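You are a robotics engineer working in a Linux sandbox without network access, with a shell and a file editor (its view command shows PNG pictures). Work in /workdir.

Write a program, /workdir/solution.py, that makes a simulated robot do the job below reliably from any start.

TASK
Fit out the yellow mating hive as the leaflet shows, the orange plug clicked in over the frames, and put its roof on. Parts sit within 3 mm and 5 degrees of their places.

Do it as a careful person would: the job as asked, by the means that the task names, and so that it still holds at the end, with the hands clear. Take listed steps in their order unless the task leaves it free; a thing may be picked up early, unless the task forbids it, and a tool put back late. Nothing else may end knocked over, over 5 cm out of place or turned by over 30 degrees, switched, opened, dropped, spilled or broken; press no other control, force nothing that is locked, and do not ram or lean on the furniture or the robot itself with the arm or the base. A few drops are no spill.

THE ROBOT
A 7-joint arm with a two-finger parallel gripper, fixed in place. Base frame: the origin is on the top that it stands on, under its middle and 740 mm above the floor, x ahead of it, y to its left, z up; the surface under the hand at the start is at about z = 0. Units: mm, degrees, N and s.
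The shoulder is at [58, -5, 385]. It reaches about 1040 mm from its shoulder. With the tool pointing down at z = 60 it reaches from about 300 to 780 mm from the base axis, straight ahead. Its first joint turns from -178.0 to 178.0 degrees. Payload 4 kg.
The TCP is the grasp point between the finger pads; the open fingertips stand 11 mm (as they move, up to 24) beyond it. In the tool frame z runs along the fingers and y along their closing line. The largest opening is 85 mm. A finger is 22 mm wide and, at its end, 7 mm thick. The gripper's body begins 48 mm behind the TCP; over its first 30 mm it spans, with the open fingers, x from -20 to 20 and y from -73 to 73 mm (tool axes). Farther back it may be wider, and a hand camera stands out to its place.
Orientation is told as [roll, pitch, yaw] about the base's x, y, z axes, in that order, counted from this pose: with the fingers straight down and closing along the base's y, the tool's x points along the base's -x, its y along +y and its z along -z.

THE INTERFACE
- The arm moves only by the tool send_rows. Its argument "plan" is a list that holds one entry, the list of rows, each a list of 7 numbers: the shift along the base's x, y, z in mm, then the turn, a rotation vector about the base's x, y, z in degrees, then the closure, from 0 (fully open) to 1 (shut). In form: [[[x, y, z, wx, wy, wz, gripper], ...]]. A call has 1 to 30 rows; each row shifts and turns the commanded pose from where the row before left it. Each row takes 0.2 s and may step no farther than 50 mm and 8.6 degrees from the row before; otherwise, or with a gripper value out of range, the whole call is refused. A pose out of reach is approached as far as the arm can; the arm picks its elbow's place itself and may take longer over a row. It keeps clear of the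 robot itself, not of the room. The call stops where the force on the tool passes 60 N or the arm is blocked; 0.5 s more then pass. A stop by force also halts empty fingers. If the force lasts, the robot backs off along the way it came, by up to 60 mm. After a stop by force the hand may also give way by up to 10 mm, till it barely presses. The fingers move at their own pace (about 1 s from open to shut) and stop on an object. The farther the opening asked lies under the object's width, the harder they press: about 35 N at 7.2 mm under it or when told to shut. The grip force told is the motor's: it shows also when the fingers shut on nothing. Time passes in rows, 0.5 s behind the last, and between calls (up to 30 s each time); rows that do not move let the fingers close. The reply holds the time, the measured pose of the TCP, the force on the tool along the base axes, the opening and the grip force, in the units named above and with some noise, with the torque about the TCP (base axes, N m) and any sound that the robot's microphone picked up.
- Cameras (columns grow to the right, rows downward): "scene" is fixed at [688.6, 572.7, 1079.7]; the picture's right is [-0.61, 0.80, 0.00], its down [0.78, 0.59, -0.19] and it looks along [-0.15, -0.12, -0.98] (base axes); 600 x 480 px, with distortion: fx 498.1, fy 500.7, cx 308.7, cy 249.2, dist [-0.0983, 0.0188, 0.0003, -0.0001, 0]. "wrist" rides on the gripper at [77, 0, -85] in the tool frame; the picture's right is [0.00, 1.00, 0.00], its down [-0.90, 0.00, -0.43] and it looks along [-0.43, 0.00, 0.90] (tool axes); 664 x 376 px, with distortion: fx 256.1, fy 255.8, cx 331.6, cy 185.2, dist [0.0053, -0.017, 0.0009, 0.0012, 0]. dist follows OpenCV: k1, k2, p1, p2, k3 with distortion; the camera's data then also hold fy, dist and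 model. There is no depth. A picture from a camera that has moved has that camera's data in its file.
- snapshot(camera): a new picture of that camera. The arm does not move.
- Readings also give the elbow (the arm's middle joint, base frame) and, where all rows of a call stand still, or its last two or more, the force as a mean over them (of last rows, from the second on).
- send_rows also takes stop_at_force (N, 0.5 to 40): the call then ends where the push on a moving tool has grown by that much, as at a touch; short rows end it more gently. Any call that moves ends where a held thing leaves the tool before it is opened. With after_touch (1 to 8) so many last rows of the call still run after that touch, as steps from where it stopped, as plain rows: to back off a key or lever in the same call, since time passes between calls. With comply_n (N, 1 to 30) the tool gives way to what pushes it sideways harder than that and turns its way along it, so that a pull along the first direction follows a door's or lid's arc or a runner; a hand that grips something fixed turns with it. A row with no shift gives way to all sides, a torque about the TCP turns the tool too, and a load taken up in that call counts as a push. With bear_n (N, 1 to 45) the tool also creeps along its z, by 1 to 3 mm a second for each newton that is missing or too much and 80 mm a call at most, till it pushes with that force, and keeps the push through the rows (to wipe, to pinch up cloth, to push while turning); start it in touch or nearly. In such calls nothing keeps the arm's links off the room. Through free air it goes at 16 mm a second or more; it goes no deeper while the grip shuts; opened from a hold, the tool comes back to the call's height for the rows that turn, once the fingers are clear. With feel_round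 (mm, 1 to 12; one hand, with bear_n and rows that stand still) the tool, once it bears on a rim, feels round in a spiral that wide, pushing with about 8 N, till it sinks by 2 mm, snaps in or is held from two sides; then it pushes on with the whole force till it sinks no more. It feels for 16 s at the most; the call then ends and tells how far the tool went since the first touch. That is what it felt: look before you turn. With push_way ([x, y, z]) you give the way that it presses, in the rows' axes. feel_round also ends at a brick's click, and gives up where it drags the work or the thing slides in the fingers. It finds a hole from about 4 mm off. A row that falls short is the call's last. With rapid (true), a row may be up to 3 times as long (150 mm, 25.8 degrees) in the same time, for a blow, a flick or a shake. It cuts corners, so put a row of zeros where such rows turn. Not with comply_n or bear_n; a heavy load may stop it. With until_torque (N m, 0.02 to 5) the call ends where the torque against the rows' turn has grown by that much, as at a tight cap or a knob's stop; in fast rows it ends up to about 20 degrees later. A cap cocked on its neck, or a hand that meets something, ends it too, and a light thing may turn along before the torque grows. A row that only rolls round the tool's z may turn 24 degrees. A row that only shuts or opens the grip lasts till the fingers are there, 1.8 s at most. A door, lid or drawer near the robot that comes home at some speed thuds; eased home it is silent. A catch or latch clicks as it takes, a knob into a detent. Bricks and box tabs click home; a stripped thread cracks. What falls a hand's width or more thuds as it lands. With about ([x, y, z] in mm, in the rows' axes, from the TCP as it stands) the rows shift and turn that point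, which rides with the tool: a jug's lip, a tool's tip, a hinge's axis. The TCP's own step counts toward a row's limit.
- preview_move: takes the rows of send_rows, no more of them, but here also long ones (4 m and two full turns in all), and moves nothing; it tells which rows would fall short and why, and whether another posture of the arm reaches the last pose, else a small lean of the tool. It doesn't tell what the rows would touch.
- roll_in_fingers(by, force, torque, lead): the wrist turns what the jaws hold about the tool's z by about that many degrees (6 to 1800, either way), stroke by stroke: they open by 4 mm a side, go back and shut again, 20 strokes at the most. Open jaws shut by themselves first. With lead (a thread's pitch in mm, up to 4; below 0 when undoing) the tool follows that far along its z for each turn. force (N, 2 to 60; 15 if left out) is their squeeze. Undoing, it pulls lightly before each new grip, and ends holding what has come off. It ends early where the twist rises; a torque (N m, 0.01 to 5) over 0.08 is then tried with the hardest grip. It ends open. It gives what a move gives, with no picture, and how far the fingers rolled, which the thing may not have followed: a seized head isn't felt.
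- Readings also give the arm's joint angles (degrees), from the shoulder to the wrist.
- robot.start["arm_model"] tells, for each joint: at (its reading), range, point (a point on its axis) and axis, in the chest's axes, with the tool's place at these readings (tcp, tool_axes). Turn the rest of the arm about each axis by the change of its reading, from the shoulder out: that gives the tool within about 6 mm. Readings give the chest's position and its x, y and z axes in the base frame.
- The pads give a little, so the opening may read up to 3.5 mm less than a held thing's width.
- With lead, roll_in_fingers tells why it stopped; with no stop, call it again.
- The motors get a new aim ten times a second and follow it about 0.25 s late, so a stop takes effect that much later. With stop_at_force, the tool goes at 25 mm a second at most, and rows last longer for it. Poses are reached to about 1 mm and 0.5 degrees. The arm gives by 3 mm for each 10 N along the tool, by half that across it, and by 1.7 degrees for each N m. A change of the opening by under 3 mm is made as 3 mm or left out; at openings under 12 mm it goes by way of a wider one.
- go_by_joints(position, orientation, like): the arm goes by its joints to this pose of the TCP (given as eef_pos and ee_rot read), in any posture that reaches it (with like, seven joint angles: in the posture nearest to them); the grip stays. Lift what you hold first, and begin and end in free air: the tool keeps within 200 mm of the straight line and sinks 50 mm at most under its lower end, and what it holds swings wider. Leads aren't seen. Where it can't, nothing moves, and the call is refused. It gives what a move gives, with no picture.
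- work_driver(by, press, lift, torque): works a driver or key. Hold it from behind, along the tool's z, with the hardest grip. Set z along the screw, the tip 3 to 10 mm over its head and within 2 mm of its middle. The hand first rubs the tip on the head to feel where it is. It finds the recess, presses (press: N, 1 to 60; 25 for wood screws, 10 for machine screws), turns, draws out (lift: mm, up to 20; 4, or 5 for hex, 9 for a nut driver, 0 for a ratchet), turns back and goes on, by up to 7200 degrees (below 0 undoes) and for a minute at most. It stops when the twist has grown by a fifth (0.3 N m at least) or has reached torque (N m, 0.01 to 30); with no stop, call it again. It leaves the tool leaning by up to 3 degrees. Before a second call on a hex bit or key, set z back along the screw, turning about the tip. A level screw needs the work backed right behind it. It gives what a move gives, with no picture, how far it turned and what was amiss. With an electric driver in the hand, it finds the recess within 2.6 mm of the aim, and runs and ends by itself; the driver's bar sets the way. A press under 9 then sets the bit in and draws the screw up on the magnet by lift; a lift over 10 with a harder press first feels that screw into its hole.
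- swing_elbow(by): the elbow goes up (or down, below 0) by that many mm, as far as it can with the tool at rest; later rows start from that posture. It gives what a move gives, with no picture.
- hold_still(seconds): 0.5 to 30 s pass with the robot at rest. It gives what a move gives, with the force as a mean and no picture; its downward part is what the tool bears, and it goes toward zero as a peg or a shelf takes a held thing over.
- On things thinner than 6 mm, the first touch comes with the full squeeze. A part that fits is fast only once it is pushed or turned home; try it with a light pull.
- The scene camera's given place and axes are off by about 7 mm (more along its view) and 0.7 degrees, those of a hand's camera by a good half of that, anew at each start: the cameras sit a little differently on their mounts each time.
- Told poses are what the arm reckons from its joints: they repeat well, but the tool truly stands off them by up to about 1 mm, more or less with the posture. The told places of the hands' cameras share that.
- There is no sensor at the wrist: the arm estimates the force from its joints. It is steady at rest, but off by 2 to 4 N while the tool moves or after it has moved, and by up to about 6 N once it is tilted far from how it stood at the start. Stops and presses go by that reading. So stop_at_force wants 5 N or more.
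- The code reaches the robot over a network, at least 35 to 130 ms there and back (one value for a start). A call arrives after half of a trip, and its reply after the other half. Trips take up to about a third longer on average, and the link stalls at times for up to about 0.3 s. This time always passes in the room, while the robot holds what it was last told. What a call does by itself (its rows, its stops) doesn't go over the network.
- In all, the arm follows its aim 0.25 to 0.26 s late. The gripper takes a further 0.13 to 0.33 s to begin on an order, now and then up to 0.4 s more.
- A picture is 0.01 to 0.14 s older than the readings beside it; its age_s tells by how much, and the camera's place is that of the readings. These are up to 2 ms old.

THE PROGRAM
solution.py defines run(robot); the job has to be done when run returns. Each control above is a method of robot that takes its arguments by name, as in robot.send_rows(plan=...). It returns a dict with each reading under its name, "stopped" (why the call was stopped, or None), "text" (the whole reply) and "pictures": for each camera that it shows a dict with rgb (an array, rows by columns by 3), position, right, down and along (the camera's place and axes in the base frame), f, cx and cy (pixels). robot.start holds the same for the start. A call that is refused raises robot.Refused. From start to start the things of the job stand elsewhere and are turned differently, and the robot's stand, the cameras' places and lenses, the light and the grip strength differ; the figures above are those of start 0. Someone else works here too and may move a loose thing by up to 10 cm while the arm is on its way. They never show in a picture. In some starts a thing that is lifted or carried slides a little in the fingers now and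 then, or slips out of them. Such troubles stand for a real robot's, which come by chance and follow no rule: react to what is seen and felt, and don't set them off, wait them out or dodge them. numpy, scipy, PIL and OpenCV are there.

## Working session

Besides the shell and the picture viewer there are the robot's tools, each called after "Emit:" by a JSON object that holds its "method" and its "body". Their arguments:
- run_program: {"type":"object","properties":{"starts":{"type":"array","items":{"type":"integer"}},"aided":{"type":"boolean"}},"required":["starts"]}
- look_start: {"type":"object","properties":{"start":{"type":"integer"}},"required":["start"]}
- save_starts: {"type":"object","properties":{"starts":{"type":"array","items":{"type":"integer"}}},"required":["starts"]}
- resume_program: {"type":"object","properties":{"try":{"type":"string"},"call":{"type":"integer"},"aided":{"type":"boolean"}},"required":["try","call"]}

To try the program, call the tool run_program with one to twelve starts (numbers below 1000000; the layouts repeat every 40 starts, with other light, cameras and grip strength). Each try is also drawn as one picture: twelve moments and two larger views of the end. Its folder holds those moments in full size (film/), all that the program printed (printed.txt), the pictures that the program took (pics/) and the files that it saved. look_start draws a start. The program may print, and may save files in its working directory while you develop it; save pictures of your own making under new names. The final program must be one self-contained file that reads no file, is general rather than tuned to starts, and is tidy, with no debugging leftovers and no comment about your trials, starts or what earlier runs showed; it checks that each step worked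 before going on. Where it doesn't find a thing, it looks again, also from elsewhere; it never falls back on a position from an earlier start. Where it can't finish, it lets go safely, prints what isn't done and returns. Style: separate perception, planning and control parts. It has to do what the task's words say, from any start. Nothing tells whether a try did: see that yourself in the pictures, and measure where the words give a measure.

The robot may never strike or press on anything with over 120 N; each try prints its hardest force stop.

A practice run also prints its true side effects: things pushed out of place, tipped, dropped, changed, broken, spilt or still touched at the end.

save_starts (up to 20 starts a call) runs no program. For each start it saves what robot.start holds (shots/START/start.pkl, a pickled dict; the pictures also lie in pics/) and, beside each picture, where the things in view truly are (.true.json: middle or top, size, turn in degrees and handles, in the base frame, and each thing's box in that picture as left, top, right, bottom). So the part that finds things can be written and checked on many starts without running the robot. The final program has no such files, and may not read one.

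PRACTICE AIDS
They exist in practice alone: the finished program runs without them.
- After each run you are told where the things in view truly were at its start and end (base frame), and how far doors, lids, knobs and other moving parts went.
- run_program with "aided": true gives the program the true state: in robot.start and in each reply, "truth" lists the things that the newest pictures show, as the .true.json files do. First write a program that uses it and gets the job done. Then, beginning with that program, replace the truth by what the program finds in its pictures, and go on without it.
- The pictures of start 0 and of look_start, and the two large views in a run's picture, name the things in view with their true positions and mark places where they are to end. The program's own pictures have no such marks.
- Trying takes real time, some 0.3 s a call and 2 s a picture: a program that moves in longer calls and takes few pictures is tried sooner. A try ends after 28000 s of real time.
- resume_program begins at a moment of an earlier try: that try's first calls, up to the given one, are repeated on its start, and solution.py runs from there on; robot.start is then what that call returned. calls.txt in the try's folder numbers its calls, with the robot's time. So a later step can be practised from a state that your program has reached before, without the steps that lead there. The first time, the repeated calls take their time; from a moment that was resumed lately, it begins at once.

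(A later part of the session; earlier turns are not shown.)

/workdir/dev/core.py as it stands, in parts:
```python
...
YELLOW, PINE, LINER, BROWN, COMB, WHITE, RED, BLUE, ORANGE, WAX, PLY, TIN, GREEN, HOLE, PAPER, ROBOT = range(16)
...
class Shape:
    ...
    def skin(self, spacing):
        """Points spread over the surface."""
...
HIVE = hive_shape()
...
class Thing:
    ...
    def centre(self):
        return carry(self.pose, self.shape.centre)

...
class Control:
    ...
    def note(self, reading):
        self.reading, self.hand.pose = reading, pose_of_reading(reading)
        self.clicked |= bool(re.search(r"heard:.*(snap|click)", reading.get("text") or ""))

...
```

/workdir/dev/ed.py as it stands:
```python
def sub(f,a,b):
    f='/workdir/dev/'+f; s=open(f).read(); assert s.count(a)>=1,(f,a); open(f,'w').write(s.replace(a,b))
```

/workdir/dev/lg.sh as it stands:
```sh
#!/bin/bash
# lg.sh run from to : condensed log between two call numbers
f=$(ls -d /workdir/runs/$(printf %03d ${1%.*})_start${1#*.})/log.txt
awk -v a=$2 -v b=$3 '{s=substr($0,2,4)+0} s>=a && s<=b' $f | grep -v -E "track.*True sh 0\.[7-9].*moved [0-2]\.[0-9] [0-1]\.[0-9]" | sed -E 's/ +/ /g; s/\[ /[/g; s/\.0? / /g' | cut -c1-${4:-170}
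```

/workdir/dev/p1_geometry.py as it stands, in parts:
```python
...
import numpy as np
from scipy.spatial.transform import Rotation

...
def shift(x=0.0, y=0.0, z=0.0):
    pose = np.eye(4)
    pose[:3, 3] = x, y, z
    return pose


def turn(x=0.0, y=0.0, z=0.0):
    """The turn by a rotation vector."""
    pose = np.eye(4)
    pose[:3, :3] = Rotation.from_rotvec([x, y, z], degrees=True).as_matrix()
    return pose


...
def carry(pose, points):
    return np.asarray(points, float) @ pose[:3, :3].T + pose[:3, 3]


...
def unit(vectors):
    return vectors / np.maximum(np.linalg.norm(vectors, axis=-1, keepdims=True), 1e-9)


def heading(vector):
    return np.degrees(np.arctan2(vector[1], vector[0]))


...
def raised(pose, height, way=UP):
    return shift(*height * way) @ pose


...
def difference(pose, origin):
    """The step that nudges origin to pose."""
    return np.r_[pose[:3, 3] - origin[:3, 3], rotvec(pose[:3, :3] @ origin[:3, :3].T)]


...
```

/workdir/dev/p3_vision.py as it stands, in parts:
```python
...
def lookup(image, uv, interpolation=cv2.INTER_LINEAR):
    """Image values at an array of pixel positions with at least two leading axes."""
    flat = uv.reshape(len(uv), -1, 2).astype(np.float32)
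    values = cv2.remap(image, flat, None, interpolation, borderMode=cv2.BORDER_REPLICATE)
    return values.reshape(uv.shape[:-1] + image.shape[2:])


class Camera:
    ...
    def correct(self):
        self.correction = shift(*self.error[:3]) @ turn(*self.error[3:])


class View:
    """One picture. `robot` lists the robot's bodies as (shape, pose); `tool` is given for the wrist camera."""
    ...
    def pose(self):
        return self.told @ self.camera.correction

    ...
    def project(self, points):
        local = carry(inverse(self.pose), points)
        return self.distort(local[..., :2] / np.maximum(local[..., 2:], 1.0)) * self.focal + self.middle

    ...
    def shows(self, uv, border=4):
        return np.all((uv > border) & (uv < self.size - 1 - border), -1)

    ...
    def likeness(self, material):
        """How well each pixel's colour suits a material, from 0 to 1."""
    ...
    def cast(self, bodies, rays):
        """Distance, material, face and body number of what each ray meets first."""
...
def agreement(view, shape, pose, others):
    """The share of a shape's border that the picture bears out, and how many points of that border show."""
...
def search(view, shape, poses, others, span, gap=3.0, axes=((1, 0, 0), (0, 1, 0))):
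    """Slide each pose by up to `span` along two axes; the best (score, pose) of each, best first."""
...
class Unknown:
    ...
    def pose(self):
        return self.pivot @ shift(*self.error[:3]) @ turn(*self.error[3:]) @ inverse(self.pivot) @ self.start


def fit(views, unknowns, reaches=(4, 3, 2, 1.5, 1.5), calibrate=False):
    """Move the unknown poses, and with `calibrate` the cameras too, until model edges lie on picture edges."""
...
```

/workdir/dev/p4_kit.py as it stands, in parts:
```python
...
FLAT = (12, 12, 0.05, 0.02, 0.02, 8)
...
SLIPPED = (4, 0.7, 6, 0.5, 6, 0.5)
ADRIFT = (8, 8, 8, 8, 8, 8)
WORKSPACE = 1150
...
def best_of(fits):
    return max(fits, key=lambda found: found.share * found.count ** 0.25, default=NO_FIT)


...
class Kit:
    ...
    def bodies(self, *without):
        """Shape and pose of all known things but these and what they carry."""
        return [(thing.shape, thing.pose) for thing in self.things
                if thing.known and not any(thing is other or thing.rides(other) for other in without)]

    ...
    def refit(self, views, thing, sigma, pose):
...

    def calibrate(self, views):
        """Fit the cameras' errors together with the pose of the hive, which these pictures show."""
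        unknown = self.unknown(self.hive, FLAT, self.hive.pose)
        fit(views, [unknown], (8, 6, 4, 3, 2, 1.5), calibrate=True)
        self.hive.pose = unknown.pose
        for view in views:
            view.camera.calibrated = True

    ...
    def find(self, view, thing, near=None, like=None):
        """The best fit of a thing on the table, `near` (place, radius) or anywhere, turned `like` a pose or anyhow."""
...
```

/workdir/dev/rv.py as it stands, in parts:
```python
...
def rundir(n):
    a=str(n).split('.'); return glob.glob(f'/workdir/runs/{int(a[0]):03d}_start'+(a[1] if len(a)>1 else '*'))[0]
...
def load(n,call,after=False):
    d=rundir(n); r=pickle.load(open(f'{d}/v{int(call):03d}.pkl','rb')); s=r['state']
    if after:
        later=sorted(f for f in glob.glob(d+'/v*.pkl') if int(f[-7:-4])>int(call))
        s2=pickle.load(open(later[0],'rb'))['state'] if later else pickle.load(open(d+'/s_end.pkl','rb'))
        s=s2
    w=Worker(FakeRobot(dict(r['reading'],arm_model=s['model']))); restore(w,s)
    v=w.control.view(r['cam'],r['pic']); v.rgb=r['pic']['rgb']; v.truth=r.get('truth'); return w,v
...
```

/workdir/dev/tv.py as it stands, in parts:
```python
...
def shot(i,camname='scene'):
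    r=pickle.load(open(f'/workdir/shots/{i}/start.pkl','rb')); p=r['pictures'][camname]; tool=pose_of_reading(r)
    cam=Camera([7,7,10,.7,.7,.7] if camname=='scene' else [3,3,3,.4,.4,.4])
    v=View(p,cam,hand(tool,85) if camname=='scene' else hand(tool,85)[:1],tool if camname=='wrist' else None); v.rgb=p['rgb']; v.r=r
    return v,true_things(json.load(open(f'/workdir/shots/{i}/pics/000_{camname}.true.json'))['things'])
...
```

```bash
cd /workdir/dev; ./lg.sh 18.8 0 200 | cut -c1-150; echo; ./lg.sh 18.11 0 200 | cut -c1-150; echo;  ./lg.sh 18.7 0 42 | cut -c1-150; ./lg.sh 18.7 138 170 | cut -c1-150
```

```text
[0 0s] find hive S sh 0.89 n 498 [564.2 429.4 57 ] (2.7s)
[0 0s] find feeder S sh 0.87 n 119 [306.9 365.3 45 ] 
[0 0s] find crown board S sh 0.94 n 200 [907.2 210.5 12 ] 
[0 0s] find rack S sh 0.90 n 578 [258.3 510 15 ] (2.8s)
[0 0s] find roof S sh 0.92 n 305 [847.6 491.5 31 ] 
[0 0s] find leaflet S sh 0.84 n 147 [463.2 75.8 131.9] 
[0 0s] find gate S sh 0.85 n 70 [138.7 266 9.5] 
[0 0s] find plug S sh 0.77 n 42 [426.9 268.9 13.8] 
[0 0s] find plug rest S sh 0.86 n 52 [287.1 262.7 12 ] 
[3 14s] track hive W True sh 0.32 n 717 moved 14.2 0.4 TRUE[5.4 -2.2 -0 ] 
[6 19s] track hive W True sh 0.63 n 538 moved 0.8 0.1 TRUE[5.9 -2.9 -0 ] 
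[10 28s] track hive W True sh 0.50 n 950 moved 11.8 0.1 TRUE[-0.4 7.1 -0 ] 
[10 28s] calibrate [2.65, 1.42, -7.24, 0.68, 0.5, 0.03] [0.6, -1.26, 2.37, -0.42, -0.36, 0.21] 
[14 32s] > inspect rack
[18 37s] find rack W sh 0.59 n 1476 [248.9 491.5 15.4] (3.4s)
[18 37s] track rack W True sh 0.67 n 123 moved 1.9 0.4 
[18 37s] track excluder W True sh 0.45 n 147 moved 2.4 0.5 local [100.3 0.2 102.7 -0.3 -0.1 -0.4] TRUE[0.4 4.3 -0.7] 
[18 37s] track frame 3 W True sh 0.97 n 181 moved 5.2 3.9 local [22.2 0.5 94.5 0.2 -3.9 -0.2] TRUE[3.4 5.8 -0.8] 
[18 37s] track frame 4 W True sh 0.39 n 284 moved 12.9 14.2 local [62.2 0.7 94.3 -1.2 -14.2 -0.4] TRUE[10.8 3.9 -1.9] 
[18 37s] plan excluder cost 2.1 w8 gc0.9 tw0 open 26/20 way [0 0 1.] tilt 10->10 entry 114 (1.7s)
[18 37s] > pinch excluder
[22 53s] track rack W True sh 0.35 n 126 moved 7.9 1.2 
[22 53s] track frame 3 W True sh 0.64 n 272 moved 2.9 4.2 local [22.8 0.2 95.8 0.1 0.3 -0 ] TRUE[-2.4 -1.8 -1.9] 
[22 53s] track frame 4 W True sh 0.34 n 205 moved 15.3 20.9 local [62.5 0.1 95.4 -0.8 6.8 0.1] TRUE[-7.6 -2.9 -2.4] 
[24 56s] plan frame 1 cost 3.3 w14 gc1.1 tw0 open 32/19 way [0 0 1.] tilt 5->5 entry 105 (2.3s)
[24 56s] > pinch frame 1
[29 66s] track rack W True sh 0.64 n 151 moved 2.4 1.3 
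[29 66s] track frame 2 W True sh 0.27 n 285 moved 7.6 12.2 local [-19.2 -0.2 93.7 0.2 -10.7 0.5] TRUE[5 -4.5 -0.4] 
[29 66s] track frame 3 W True sh 0.67 n 269 moved 2.4 0.7 local [20.5 0.6 94.6 0.1 -0.1 0.6] TRUE[-3.2 -3.4 -0.6] 
[31 67s] plan frame 3 cost 2.1 w14 gc0.9 tw0 open 32/26 way [0 0 1.] tilt 5->5 entry 105 (1.6s)
[31 67s] > pinch frame 3
[36 73s] track rack W True sh 0.64 n 90 moved 2.1 1.1 
[36 73s] track excluder W True sh 0.44 n 196 moved 2.2 2.2 local [97.2 0 102.4 1.3 -1.2 0 ] TRUE[-1.9 -3 0 ] 
[36 73s] track frame 1 W True sh 0.67 n 299 moved 2.1 0.9 local [-61 1.2 94.9 -0.1 0.1 -0.3] TRUE[-2.9 -2.4 -0.7] 
[36 73s] track frame 2 W None sh 0.45 n 238 moved 0 0 local [-19.2 -0.2 93.7 0.2 -10.7 0.5] TRUE[6.8 -4.5 -0.2] 
[36 73s] track frame 4 W True sh 0.18 n 253 moved 8.4 16.6 local [58.5 0.1 95.2 0.2 -9.8 -0.5] TRUE[3.7 -3.9 -1.5] 
[38 76s] > inspect plug
[42 82s] find plug W sh 0.83 n 129 [423.6 257.3 13.9] 
[42 82s] track hive W False sh 0.00 n 431 moved 0 0 TRUE[14.2 84.7 -0 ] 
[42 82s] > doubt hive
[42 82s] > inspect hive
[46 86s] find hive W sh 0.90 n 630 [574.3 501.4 57.2] 
[46 86s] plan plug None 
[46 86s] stage plug cost 8 w27.5 gc1.3 tw0 open 45.5/39.5 way [0 0 1.] tilt 10->17 entry 30 (4.2s)
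[46 86s] > pinch plug
[51 100s] track plug W True sh 0.11 n 136 moved 9.3 0.5 TRUE[0.2 5.6 0.1] 
[53 101s] track hive S True sh 0.87 n 516 moved 9.2 0.2 TRUE[-0.4 5.6 -0 ] 
[53 101s] > inspect gate
[57 116s] feel off [-0.9 -0.2 -2.4 -0 0.2 -0.3] slack 111 
[60 117s] find gate W sh 0.95 n 216 [131.6 246.9 4 ] 
[60 117s] > inspect hive
[67 131s] find hive W sh 0.79 n 603 [574.8 494.9 58.7] 
[67 131s] plan gate cost 12.2 w50 gc2.9 tw0 open 68/62 way [0 0 1.] tilt 51->18 entry 80 
[67 131s] > pinch gate
[71 141s] feel off [-1 0.8 -2.2 -0.1 0.2 -0.1] slack 119 
[74 142s] track gate W True sh 0.84 n 204 moved 4.4 0.2 TRUE[-3.6 5.3 0.5] 
[75 144s] feel off [-0.9 0.6 -2.6 -0.1 -0 -0.1] slack 133 
[83 153s] set_opening width 49.6 F [-1.8, -0.1, 1.9] 
[86 157s] ! send_rows {} ['heard: thud'] F [-1.9, -0.2, 1.2] z 222.6
[87 159s] > doubt gate
[105 177s] gate [90, 93, 96, 100, 103, 105]
[105 177s] END cpu 46 shots 25

[0 0s] find hive S sh 0.90 n 486 [501.2 448.4 57 ] (2.4s)
[0 0s] find feeder S sh 0.88 n 203 [306.6 285.1 45 ] 
[0 0s] find crown board S sh 0.97 n 192 [800.1 250.1 12 ] 
[0 0s] find rack S sh 0.92 n 491 [172.2 475.6 15 ] (2.7s)
[0 0s] find roof S sh 0.93 n 324 [815.3 460.7 31 ] 
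[0 0s] find leaflet S sh 0.96 n 139 [414.4 91.5 131.9] 
[0 0s] find gate S sh 0.91 n 76 [124.8 581.2 3.7] 
[0 0s] find plug S sh 0.84 n 55 [424.8 274.8 13.8] 
[0 0s] find plug rest S sh 0.87 n 47 [237.3 254.9 12 ] 
[3 12s] track hive W True sh 0.33 n 486 moved 12.6 0.4 TRUE[0.1 -1.1 0 ] 
[9 23s] track hive W True sh 0.53 n 565 moved 1.1 0 TRUE[-0.6 0.8 0 ] 
[9 23s] calibrate [-3.16, 1.6, 7.44, 0.59, 0.6, -0.09] [0.03, -1.75, -7.56, -0.5, -0.36, -0.09] 
[13 26s] > inspect rack
[16 31s] find rack W sh 0.69 n 1388 [167.5 466.3 14.7] (3.4s)
[16 31s] track rack W True sh 0.58 n 214 moved 0 0 
[16 31s] track excluder W True sh 0.65 n 187 moved 0.8 0.5 local [98.3 -0 101.9 0.5 -0.1 0.1] TRUE[0.5 0.7 0.7] 
[16 31s] track frame 2 W True sh 0.64 n 227 moved 0.7 0.1 local [-20.1 0.2 93.4 0.1 0.1 0 ] TRUE[-0.3 0.6 0.8] 
[16 31s] track frame 4 W True sh 0.69 n 285 moved 2.2 3.1 local [59.9 -0.1 94.4 -0 -3 -0.1] TRUE[1.7 -0.8 -0.1] 
[16 31s] plan excluder cost 2.1 w8 gc0.9 tw0 open 26/20 way [0 0 1.] tilt 5->5 entry 114 (1.5s)
[16 31s] > pinch excluder
[20 44s] track frame 4 W True sh 0.22 n 246 moved 12.9 18.2 local [60.5 -0.3 92.6 0.4 15.1 -0 ] TRUE[-11.4 2.5 -0 ] 
[22 45s] plan frame 1 cost 3.3 w14 gc1.1 tw0 open 32/19 way [0 0 1.] tilt 5->5 entry 105 (2.3s)
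[22 45s] > pinch frame 1
[26 54s] track rack W True sh 0.66 n 150 moved 1.1 0.1 
[26 54s] track frame 2 W True sh 0.30 n 315 moved 7.3 8.8 local [-19.4 0.7 93.2 0.2 -8.7 0.1] TRUE[6.8 -0.5 0.3] 
[28 56s] plan frame 3 cost 2.1 w14 gc0.9 tw0 open 32/26 way [0 0 1.] tilt 0->0 entry 105 
[28 56s] > pinch frame 3
[32 61s] track rack W None sh 0.36 n 98 moved 0 0 
[32 61s] track excluder W True sh 0.66 n 182 moved 0.4 0.3 local [98.8 0.3 101.6 0.4 0 0.2] TRUE[0.9 0.8 0.6] 
[32 61s] track frame 2 W None sh 0.30 n 311 moved 0 0 local [-19.4 0.7 93.2 0.2 -8.7 0.1] TRUE[6.8 -0.5 0.3] 
[32 61s] track frame 4 W True sh 0.53 n 232 moved 10.9 14.9 local [60.3 0.2 94.3 0 0.2 -0 ] TRUE[-0.3 0.3 -0.3] 
[34 65s] > inspect crown board
[37 71s] find crown board W sh 0.92 n 402 [790.6 236.8 12.2] 
[37 71s] plan crown board cost 2.4 w76 gc1 tw0 open 85/85 way [0 0 1.] tilt 15->15 entry 25 
[37 71s] > pinch crown board
[49 91s] set_opening width 75.8 F [0.0, -1.4, 0.0] 
[53 100s] > doubt crown board
[64 114s] trouble there is no free way
[64 114s] trouble there is no free way
[66 119s] crown board [56, 59, 64, 66]
[68 120s] find crown board S sh 0.61 n 130 [660.7 318.9 12 ] 
[68 120s] > inspect plug
[68 120s] trouble there is no free way
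[68 120s] END cpu 43 shots 19

[0 0s] find hive S sh 0.93 n 476 [616.4 -68.8 57 ] (2.4s)
[0 0s] find feeder S sh 0.88 n 122 [342.5 162.9 45 ] 
[0 0s] find crown board S sh 0.93 n 197 [747.9 -377.4 12 ] 
[0 0s] find rack S sh 0.77 n 722 [507.2 187.3 15 ] (2.9s)
[0 0s] find roof S sh 0.94 n 325 [875.7 -217.8 31 ] 
[0 0s] find leaflet S sh 0.97 n 233 [302.5 -194.5 131.9] 
[0 0s] find gate S sh 0.87 n 63 [334.6 374.4 3.7] 
[0 0s] find plug S sh 0.65 n 52 [256.1 114.7 13.8] 
[0 0s] find plug rest S sh 0.85 n 45 [294.1 46.4 12 ] 
[3 14s] track hive W True sh 0.81 n 605 moved 4.4 0.8 TRUE[6 -0.8 0 ] 
[6 18s] track hive W True sh 0.64 n 509 moved 3 0.7 TRUE[4 1.4 0 ] 
[9 22s] track hive W True sh 0.56 n 596 moved 5.8 0.8 TRUE[-0.3 5.4 0 ] 
[9 22s] calibrate [3.72, 0.44, -11.05, -0.37, -0.14, -0.13] [-2.7, 2.85, -1.51, -0.55, 0.09, 0.59] 
[13 25s] > inspect rack
[17 29s] find rack W sh 0.77 n 1215 [511.4 190 14.3] (3.9s)
[17 29s] track frame 3 W True sh 0.66 n 251 moved 2.5 0.2 local [17.7 0 93.5 0.1 0.2 0 ] TRUE[0.7 0.4 0.5] 
[17 29s] plan excluder cost 2.1 w8 gc0.9 tw0 open 26/20 way [0 0 1.] tilt 5->5 entry 114 
[17 29s] > pinch excluder
[21 44s] track frame 4 W True sh 0.43 n 264 moved 4.9 9.9 local [60.1 -0.2 93.2 -0.1 10.2 0 ] TRUE[-5.6 6.2 0.3] 
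[23 45s] plan frame 1 cost 3.4 w14 gc1.1 tw0 open 32/19 way [0 0 1.] tilt 4->5 entry 105 (2.4s)
[23 45s] > pinch frame 1
[28 55s] track frame 2 W True sh 0.62 n 241 moved 3.5 1.2 local [-19.5 -0.3 93.9 -0.4 -2.7 -0.4] TRUE[1.3 -1.8 0.2] 
[36 63s] set_opening width 14.1 F [-0.4, -0.8, -0.4] 
[40 72s] > doubt frame 1
[138 203s] gate [123, 126, 129, 132, 136, 138]
[140 204s] find gate S sh 0.91 n 68 [634.8 158.4 3.7] 
[140 204s] track frame 1 S True sh 0.59 n 86 moved 8.2 7.4 TRUE[0.1 8.6 22.9] 
[140 204s] > inspect plug
[145 212s] find plug W sh 0.83 n 108 [259 114.2 13.9] 
[145 212s] plan plug None 
[145 212s] stage plug cost 10.5 w27.5 gc2.1 tw0 open 45.5/39.5 way [0 0 1.] tilt 10->17 entry 30 (18.9s)
[145 212s] > pinch plug
[159 251s] set_opening width 0 F [-0.1, 1.2, -0.3] 
[161 254s] > doubt plug
[161 254s] trouble the plug could not be gripped
[161 254s] END cpu 61 shots 35
```

```bash
cd /workdir/dev; python rv.py 18.7 0.75 4 - 0 46r 49r 52r 57r 84r 87r 90r 94r 18.9:99r 102r 105r 109r 143r 146r 150r 155r; cp ../view/a.png ../view/b.png; python rv.py 18.10 0.75 4 - 0 39r 42r 45r 49r 76r 79r 82r 86r 112r 115r 118r 122r 154r 157r 160r 164r
```

```text
(no output)
```

View /workdir/view/b.png

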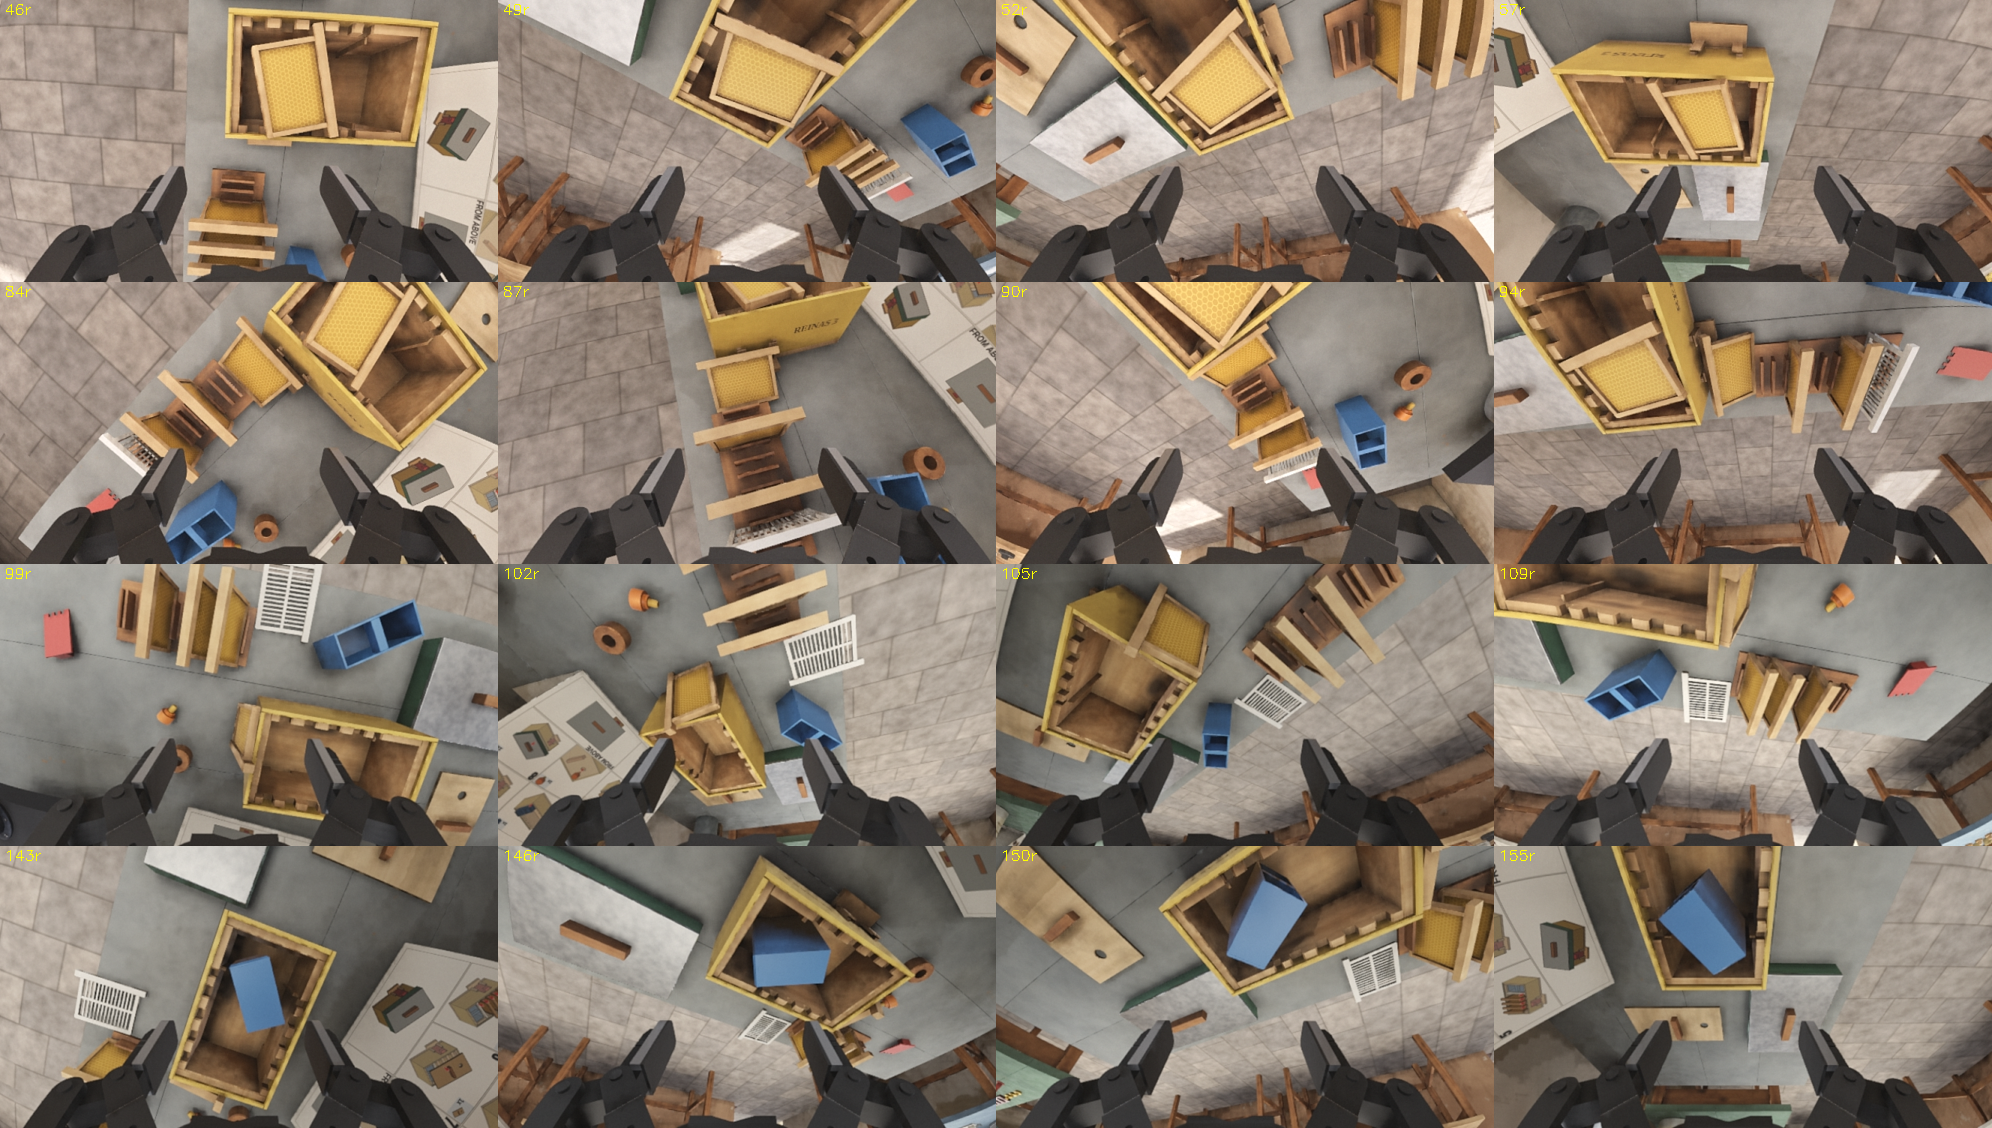

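View /workdir/view/a.png

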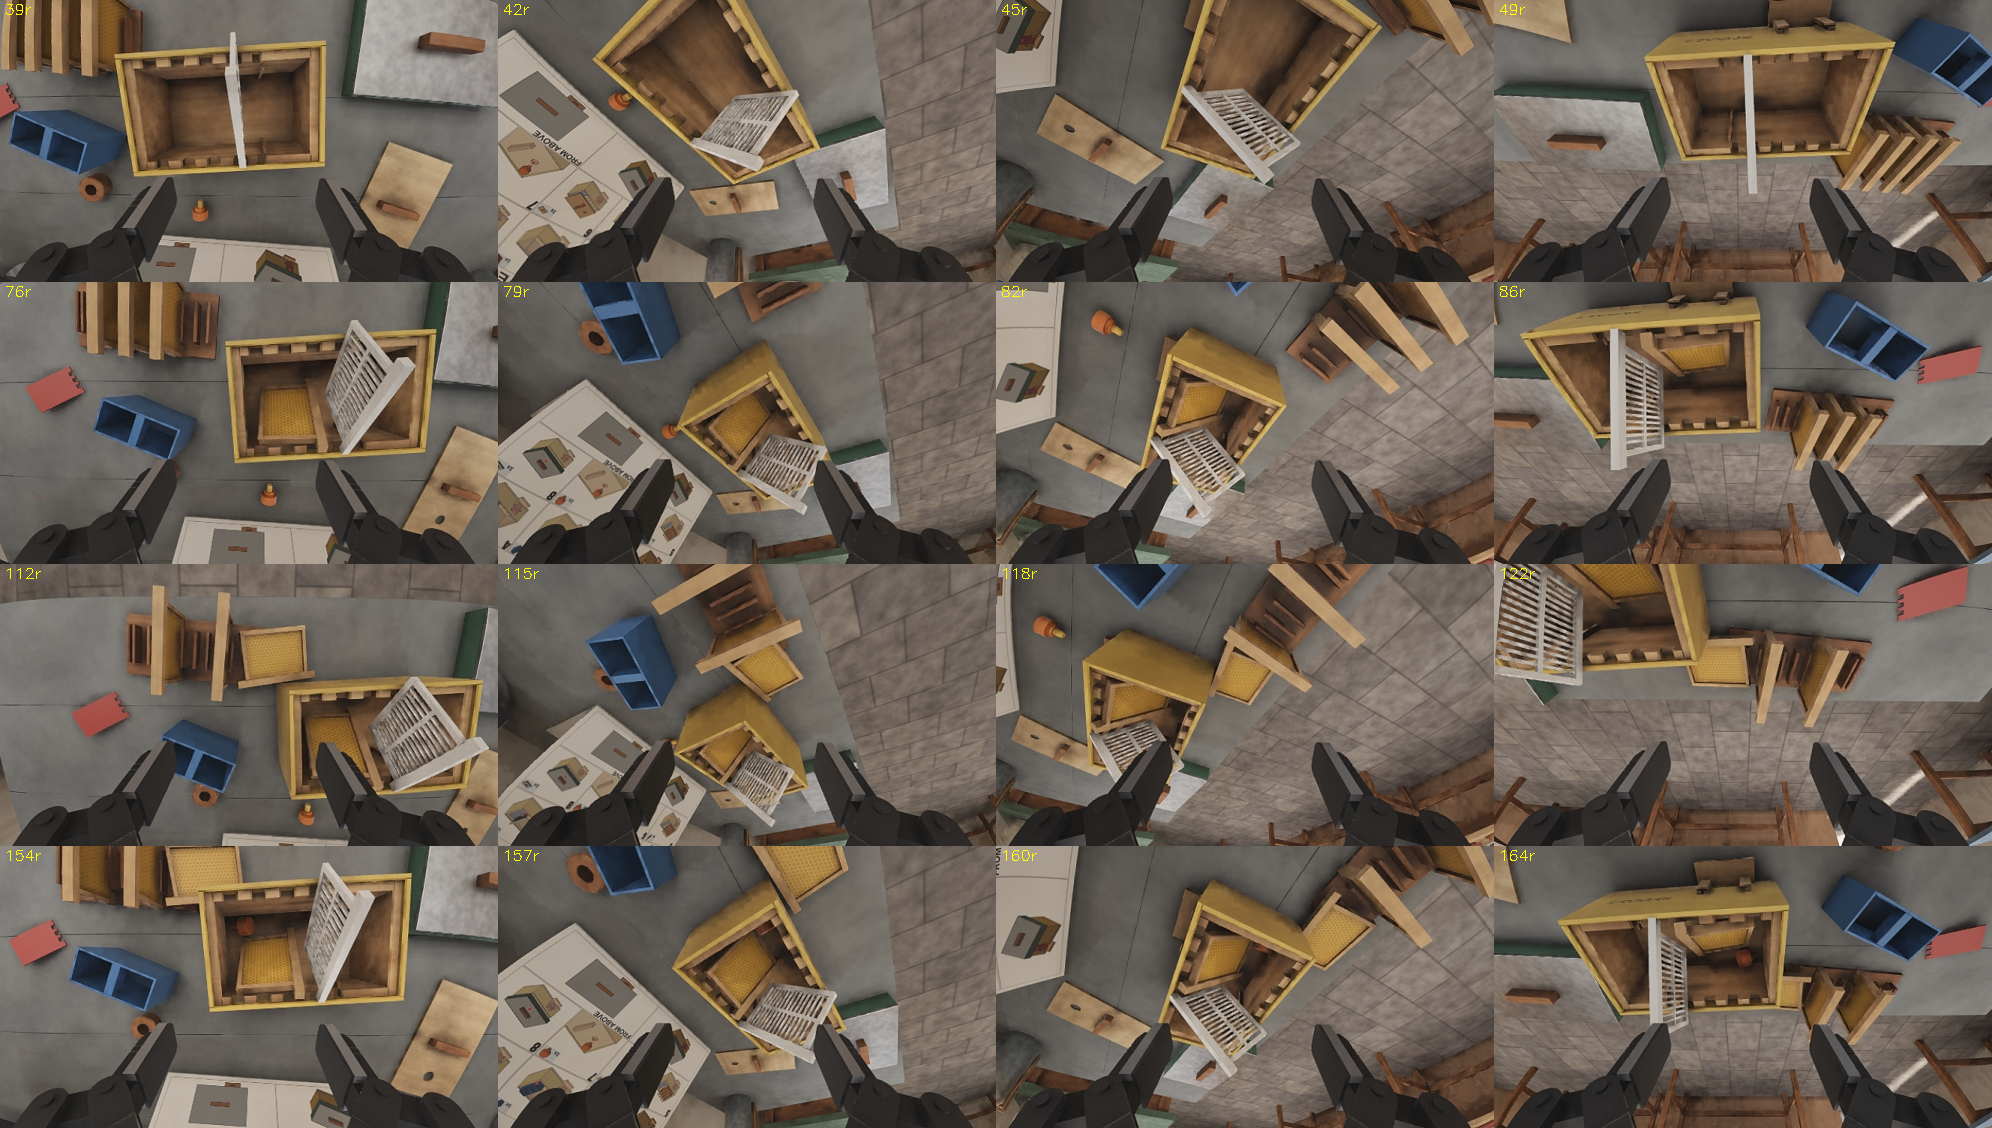

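```bash
cd /workdir/dev; python - <<'E'
from ed import sub
sub('p1_geometry.py','from scipy.spatial.transform import Rotation','from scipy.ndimage import gaussian_filter\nfrom scipy.optimize import least_squares\nfrom scipy.spatial.transform import Rotation')
s=open('p3_vision.py').read()
s+='''

def reconcile(views, sightings, unknown):
    """Find the cameras' errors and the one pose that explain the poses in which a shape seems to stand."""
    cameras = list(dict.fromkeys(view.camera for view in views))
    points, sigma = unknown.shape.skin(40), np.array([owner.sigma for owner in [unknown] + cameras])
    seen = [view.project(carry(pose, points)) for view, pose in zip(views, sightings)]

    def residuals(scaled):
        for owner, error in zip([unknown] + cameras, scaled.reshape(-1, 6) * sigma):
            owner.error[:] = error
        for camera in cameras:
            camera.correct()
        misses = [(view.project(carry(unknown.pose, points)) - uv)[view.shows(uv)] for view, uv in zip(views, seen)]
        return np.r_[np.vstack(misses).ravel() / 2, scaled]
    residuals(least_squares(residuals, np.zeros(sigma.size), loss="soft_l1").x)
'''
open('p3_vision.py','w').write(s)
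sub('p4_kit.py','''    def calibrate(self, views):
        """Fit the cameras' errors together with the pose of the hive, which these pictures show."""
        unknown = self.unknown(self.hive, FLAT, self.hive.pose)
        fit(views, [unknown], (8, 6, 4, 3, 2, 1.5), calibrate=True)
''','''    def sight_hive(self, view):
        """The fit of the hive in the picture of a camera that is not calibrated yet."""
        hive, others = self.hive, self.bodies(self.hive) + view.robot
        poses = [raised(hive.pose, height) @ turn(z=yaw) for height in (-10, -5, 0, 5, 10) for yaw in (-2, 0, 2)]
        guesses = search(view, HIVE, poses, others, 28, 2.0)
        found = best_of(self.refit([view], hive, MISJUDGED, guess) for _, guess in guesses[:3])
        if found.share < 0.7:
            moved = self.find(view, hive, (hive.centre[:2], 150), hive.pose)
            found = best_of([found, self.refit([view], hive, MISJUDGED, moved.pose)]) if moved.share else found
        return found

    def landing_board(self, views, pose):
        """How much speaks for a hive's landing board, or against it, in the pictures."""
        points = HIVE.skin(4)
        points, total = carry(pose, points[points[:, 1] < -76]), 0.0
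        for view in views:
            rays, uv = points - view.pose[:3, 3], view.project(points)
            depth = view.cast([(HIVE, pose)] + self.bodies(self.hive) + view.robot, unit(rays))[0]
            seen = view.shows(uv) & (depth > np.linalg.norm(rays, axis=1) - 1)
            total += (lookup(view.likeness(LINER), uv[None])[0] - 0.3)[seen].sum()
        return total

    def calibrate(self, views, sightings):
        """Fit the cameras' errors together with the pose of the hive, which seems to stand so in these pictures."""
        unknown = self.unknown(self.hive, FLAT, self.hive.pose)
        reconcile(views, sightings, unknown)
        fit(views, [unknown], (3, 2, 1.5, 1.5), calibrate=True)
''')
sub('p4_kit.py','ADRIFT =','MISJUDGED = (8, 8, 6, 0.7, 0.7, 3)  # by a camera that is not calibrated\nADRIFT =')
E
python mk.py exp=e5.py
cat > t24.py <<'E'
from rv import *
import PIL.Image
def startview(run,cam):
    d=rundir(run); j=json.load(open(d+'/pics/000_scene.json')); j['rgb']=np.array(PIL.Image.open(d+'/pics/000_scene.png').convert('RGB'))
    v0,th=shot(int(run.split('.')[1])); v=View(j,cam,v0.robot); v.rgb=j['rgb']; return v,th
if __name__=='__main__':
  for run in sys.argv[1:]:
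    d=rundir(run); fs=sorted(glob.glob(d+'/v*.pkl'))[:3]; calls=[int(f[-7:-4]) for f in fs]
    w,v=load(run,calls[0]); k=w.kit; vs=[]; t0=time.time()
    for c in w.control.cameras.values(): c.error[:]=0; c.correct(); c.calibrated=False
    sc,th=startview(run,w.control.cameras['scene']); T=[P for n,_,P in th if n=='hive'][0]
    S=[k.hive.pose]; sh=[]
    for c in calls:
        r=pickle.load(open(f'{d}/v{c:03d}.pkl','rb')); w.control.note(r['reading']); v=w.control.view(r['cam'],r['pic']); v.rgb=r['pic']['rgb']; vs.append(v)
        f=k.sight_hive(v); S.append(f.pose); sh.append(f.share)
        k.hive.pose=shift(*f.pose[:2,3])@turn(z=heading(f.pose[:2,0]))
    k.calibrate([sc]+vs,S)
    lb=[[round(k.landing_board([v],P)) for v in [sc]+vs] for P in (k.hive.pose,k.hive.pose@turn(z=180))]
    print(run,np.array(sh),'->',np.array([agreement(v,HIVE,k.hive.pose,k.bodies(k.hive)+v.robot)[0] for v in [sc]+vs]),w.control.cameras['wrist'].error.round(1),difference(k.hive.pose,T)[[0,1,5]].round(1),*lb,f'{time.time()-t0:.0f}s')
E
python t24.py 16.17 16.2 16.31 16.38 14.4 13.0 13.3 > /tmp/a.txt & python t24.py 13.5 13.6 18.7 18.8 18.9 18.10 18.11; wait; cat /tmp/a.txt
```

```text
13.5 [0.99 0.92 0.93] -> [0.8  0.88 0.82 0.83] [-1.3  3.6 -2.2 -0.3 -0.4  0.1] [0.4 0.2 0.2] [117, 138, 0, -6] [0, 0, 0, 0] 3s
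13.6 [0.95 0.96 0.94] -> [0.87 0.86 0.78 0.84] [-0.5 -0.6 -6.3 -0.4  0.2  0.1] [ 0.3 -0.3  0.2] [57, 185, 0, 0] [-60, 0, 0, 0] 3s
18.7 [0.97 0.94 0.85] -> [0.93 0.9  0.79 0.8 ] [-2.7  2.9 -1.6 -0.5  0.1  0.6] [-0.3 -0.7 -0.6] [-5, 125, 0, 0] [-102, 0, 0, 0] 3s
18.8 [0.9  0.85 0.94] -> [0.91 0.76 0.78 0.81] [-4.1  2.2  4.6 -0.3  0.2 -0.3] [ 0.3 -0.8  0.3] [0, 2, 0, 158] [-114, 0, 0, 0] 3s
18.9 [0.93 0.94 0.92] -> [0.84 0.81 0.88 0.76] [ 4.5 -1.9 -8.3 -0.   0.2 -0. ] [ 0.1 -0.6 -0.2] [0, -1, 152, 0] [-93, 0, 0, -1] 2s
18.10 [0.97 0.94 0.94] -> [0.89 0.86 0.83 0.76] [ 1.5 -0.8  3.3  0.5 -0.1 -0.2] [ 0.3 -0.8 -0.5] [0, 197, 0, 0] [-113, 0, 0, 0] 3s
18.11 [0.94 0.94 0.9 ] -> [0.91 0.79 0.83 0.77] [ 0.  -1.7 -7.6 -0.5 -0.4 -0.1] [ 0.7 -0.4  0.6] [0, 0, 147, 0] [-119, -7, 0, -3] 3s
16.17 [0.89 0.87 0.86] -> [0.58 0.71 0.72 0.77] [-1.1  2.1  1.5 -0.3  0.4 -0.6] [   0.4    0.4 -179.1] [-28, 0, 0, -40] [124, 0, 0, 0] 3s
16.2 [0.91 0.98 0.97] -> [0.84 0.82 0.7  0.84] [ 1.6  1.9 -5.5 -0.2  0.   0.2] [ 0.2  0.3 -0.1] [188, -7, 0, 0] [0, 0, 0, -19] 3s
16.31 [0.97 0.97 0.96] -> [0.8  0.79 0.69 0.88] [ -0.5  -5.1 -10.3  -0.    0.2   0.3] [0.5 1.  0. ] [175, 0, 31, 9] [0, -22, 0, 0] 3s
16.38 [0.98 0.96 0.97] -> [0.92 0.91 0.78 0.86] [-3.7 -0.1 -3.9  0.1  0.   0.2] [ 0.1 -0.1  0.7] [-14, 142, 0, 0] [-102, 0, 0, -4] 3s
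14.4 [0.95 0.96 0.97] -> [0.9  0.87 0.83 0.67] [ 0.6  0.6 -3.7  0.1  0.3  0.3] [ 0.2 -0.5  0. ] [183, -10, 0, 73] [0, 0, -28, 0] 3s
13.0 [0.94 0.96 0.96] -> [0.91 0.81 0.81 0.76] [-3.6 -0.   2.7 -0.3  0.6 -0.1] [0.1 0.7 0.1] [170, 0, 0, 0] [-13, -28, 0, 0] 3s
13.3 [0.96 0.96 0.96] -> [0.92 0.87 0.84 0.73] [ 1.8 -3.6 -3.5  0.3 -0.1 -0.1] [-0.9 -0.4  0.2] [23, 2, 0, 0] [-120, 0, 0, 0] 3s
```

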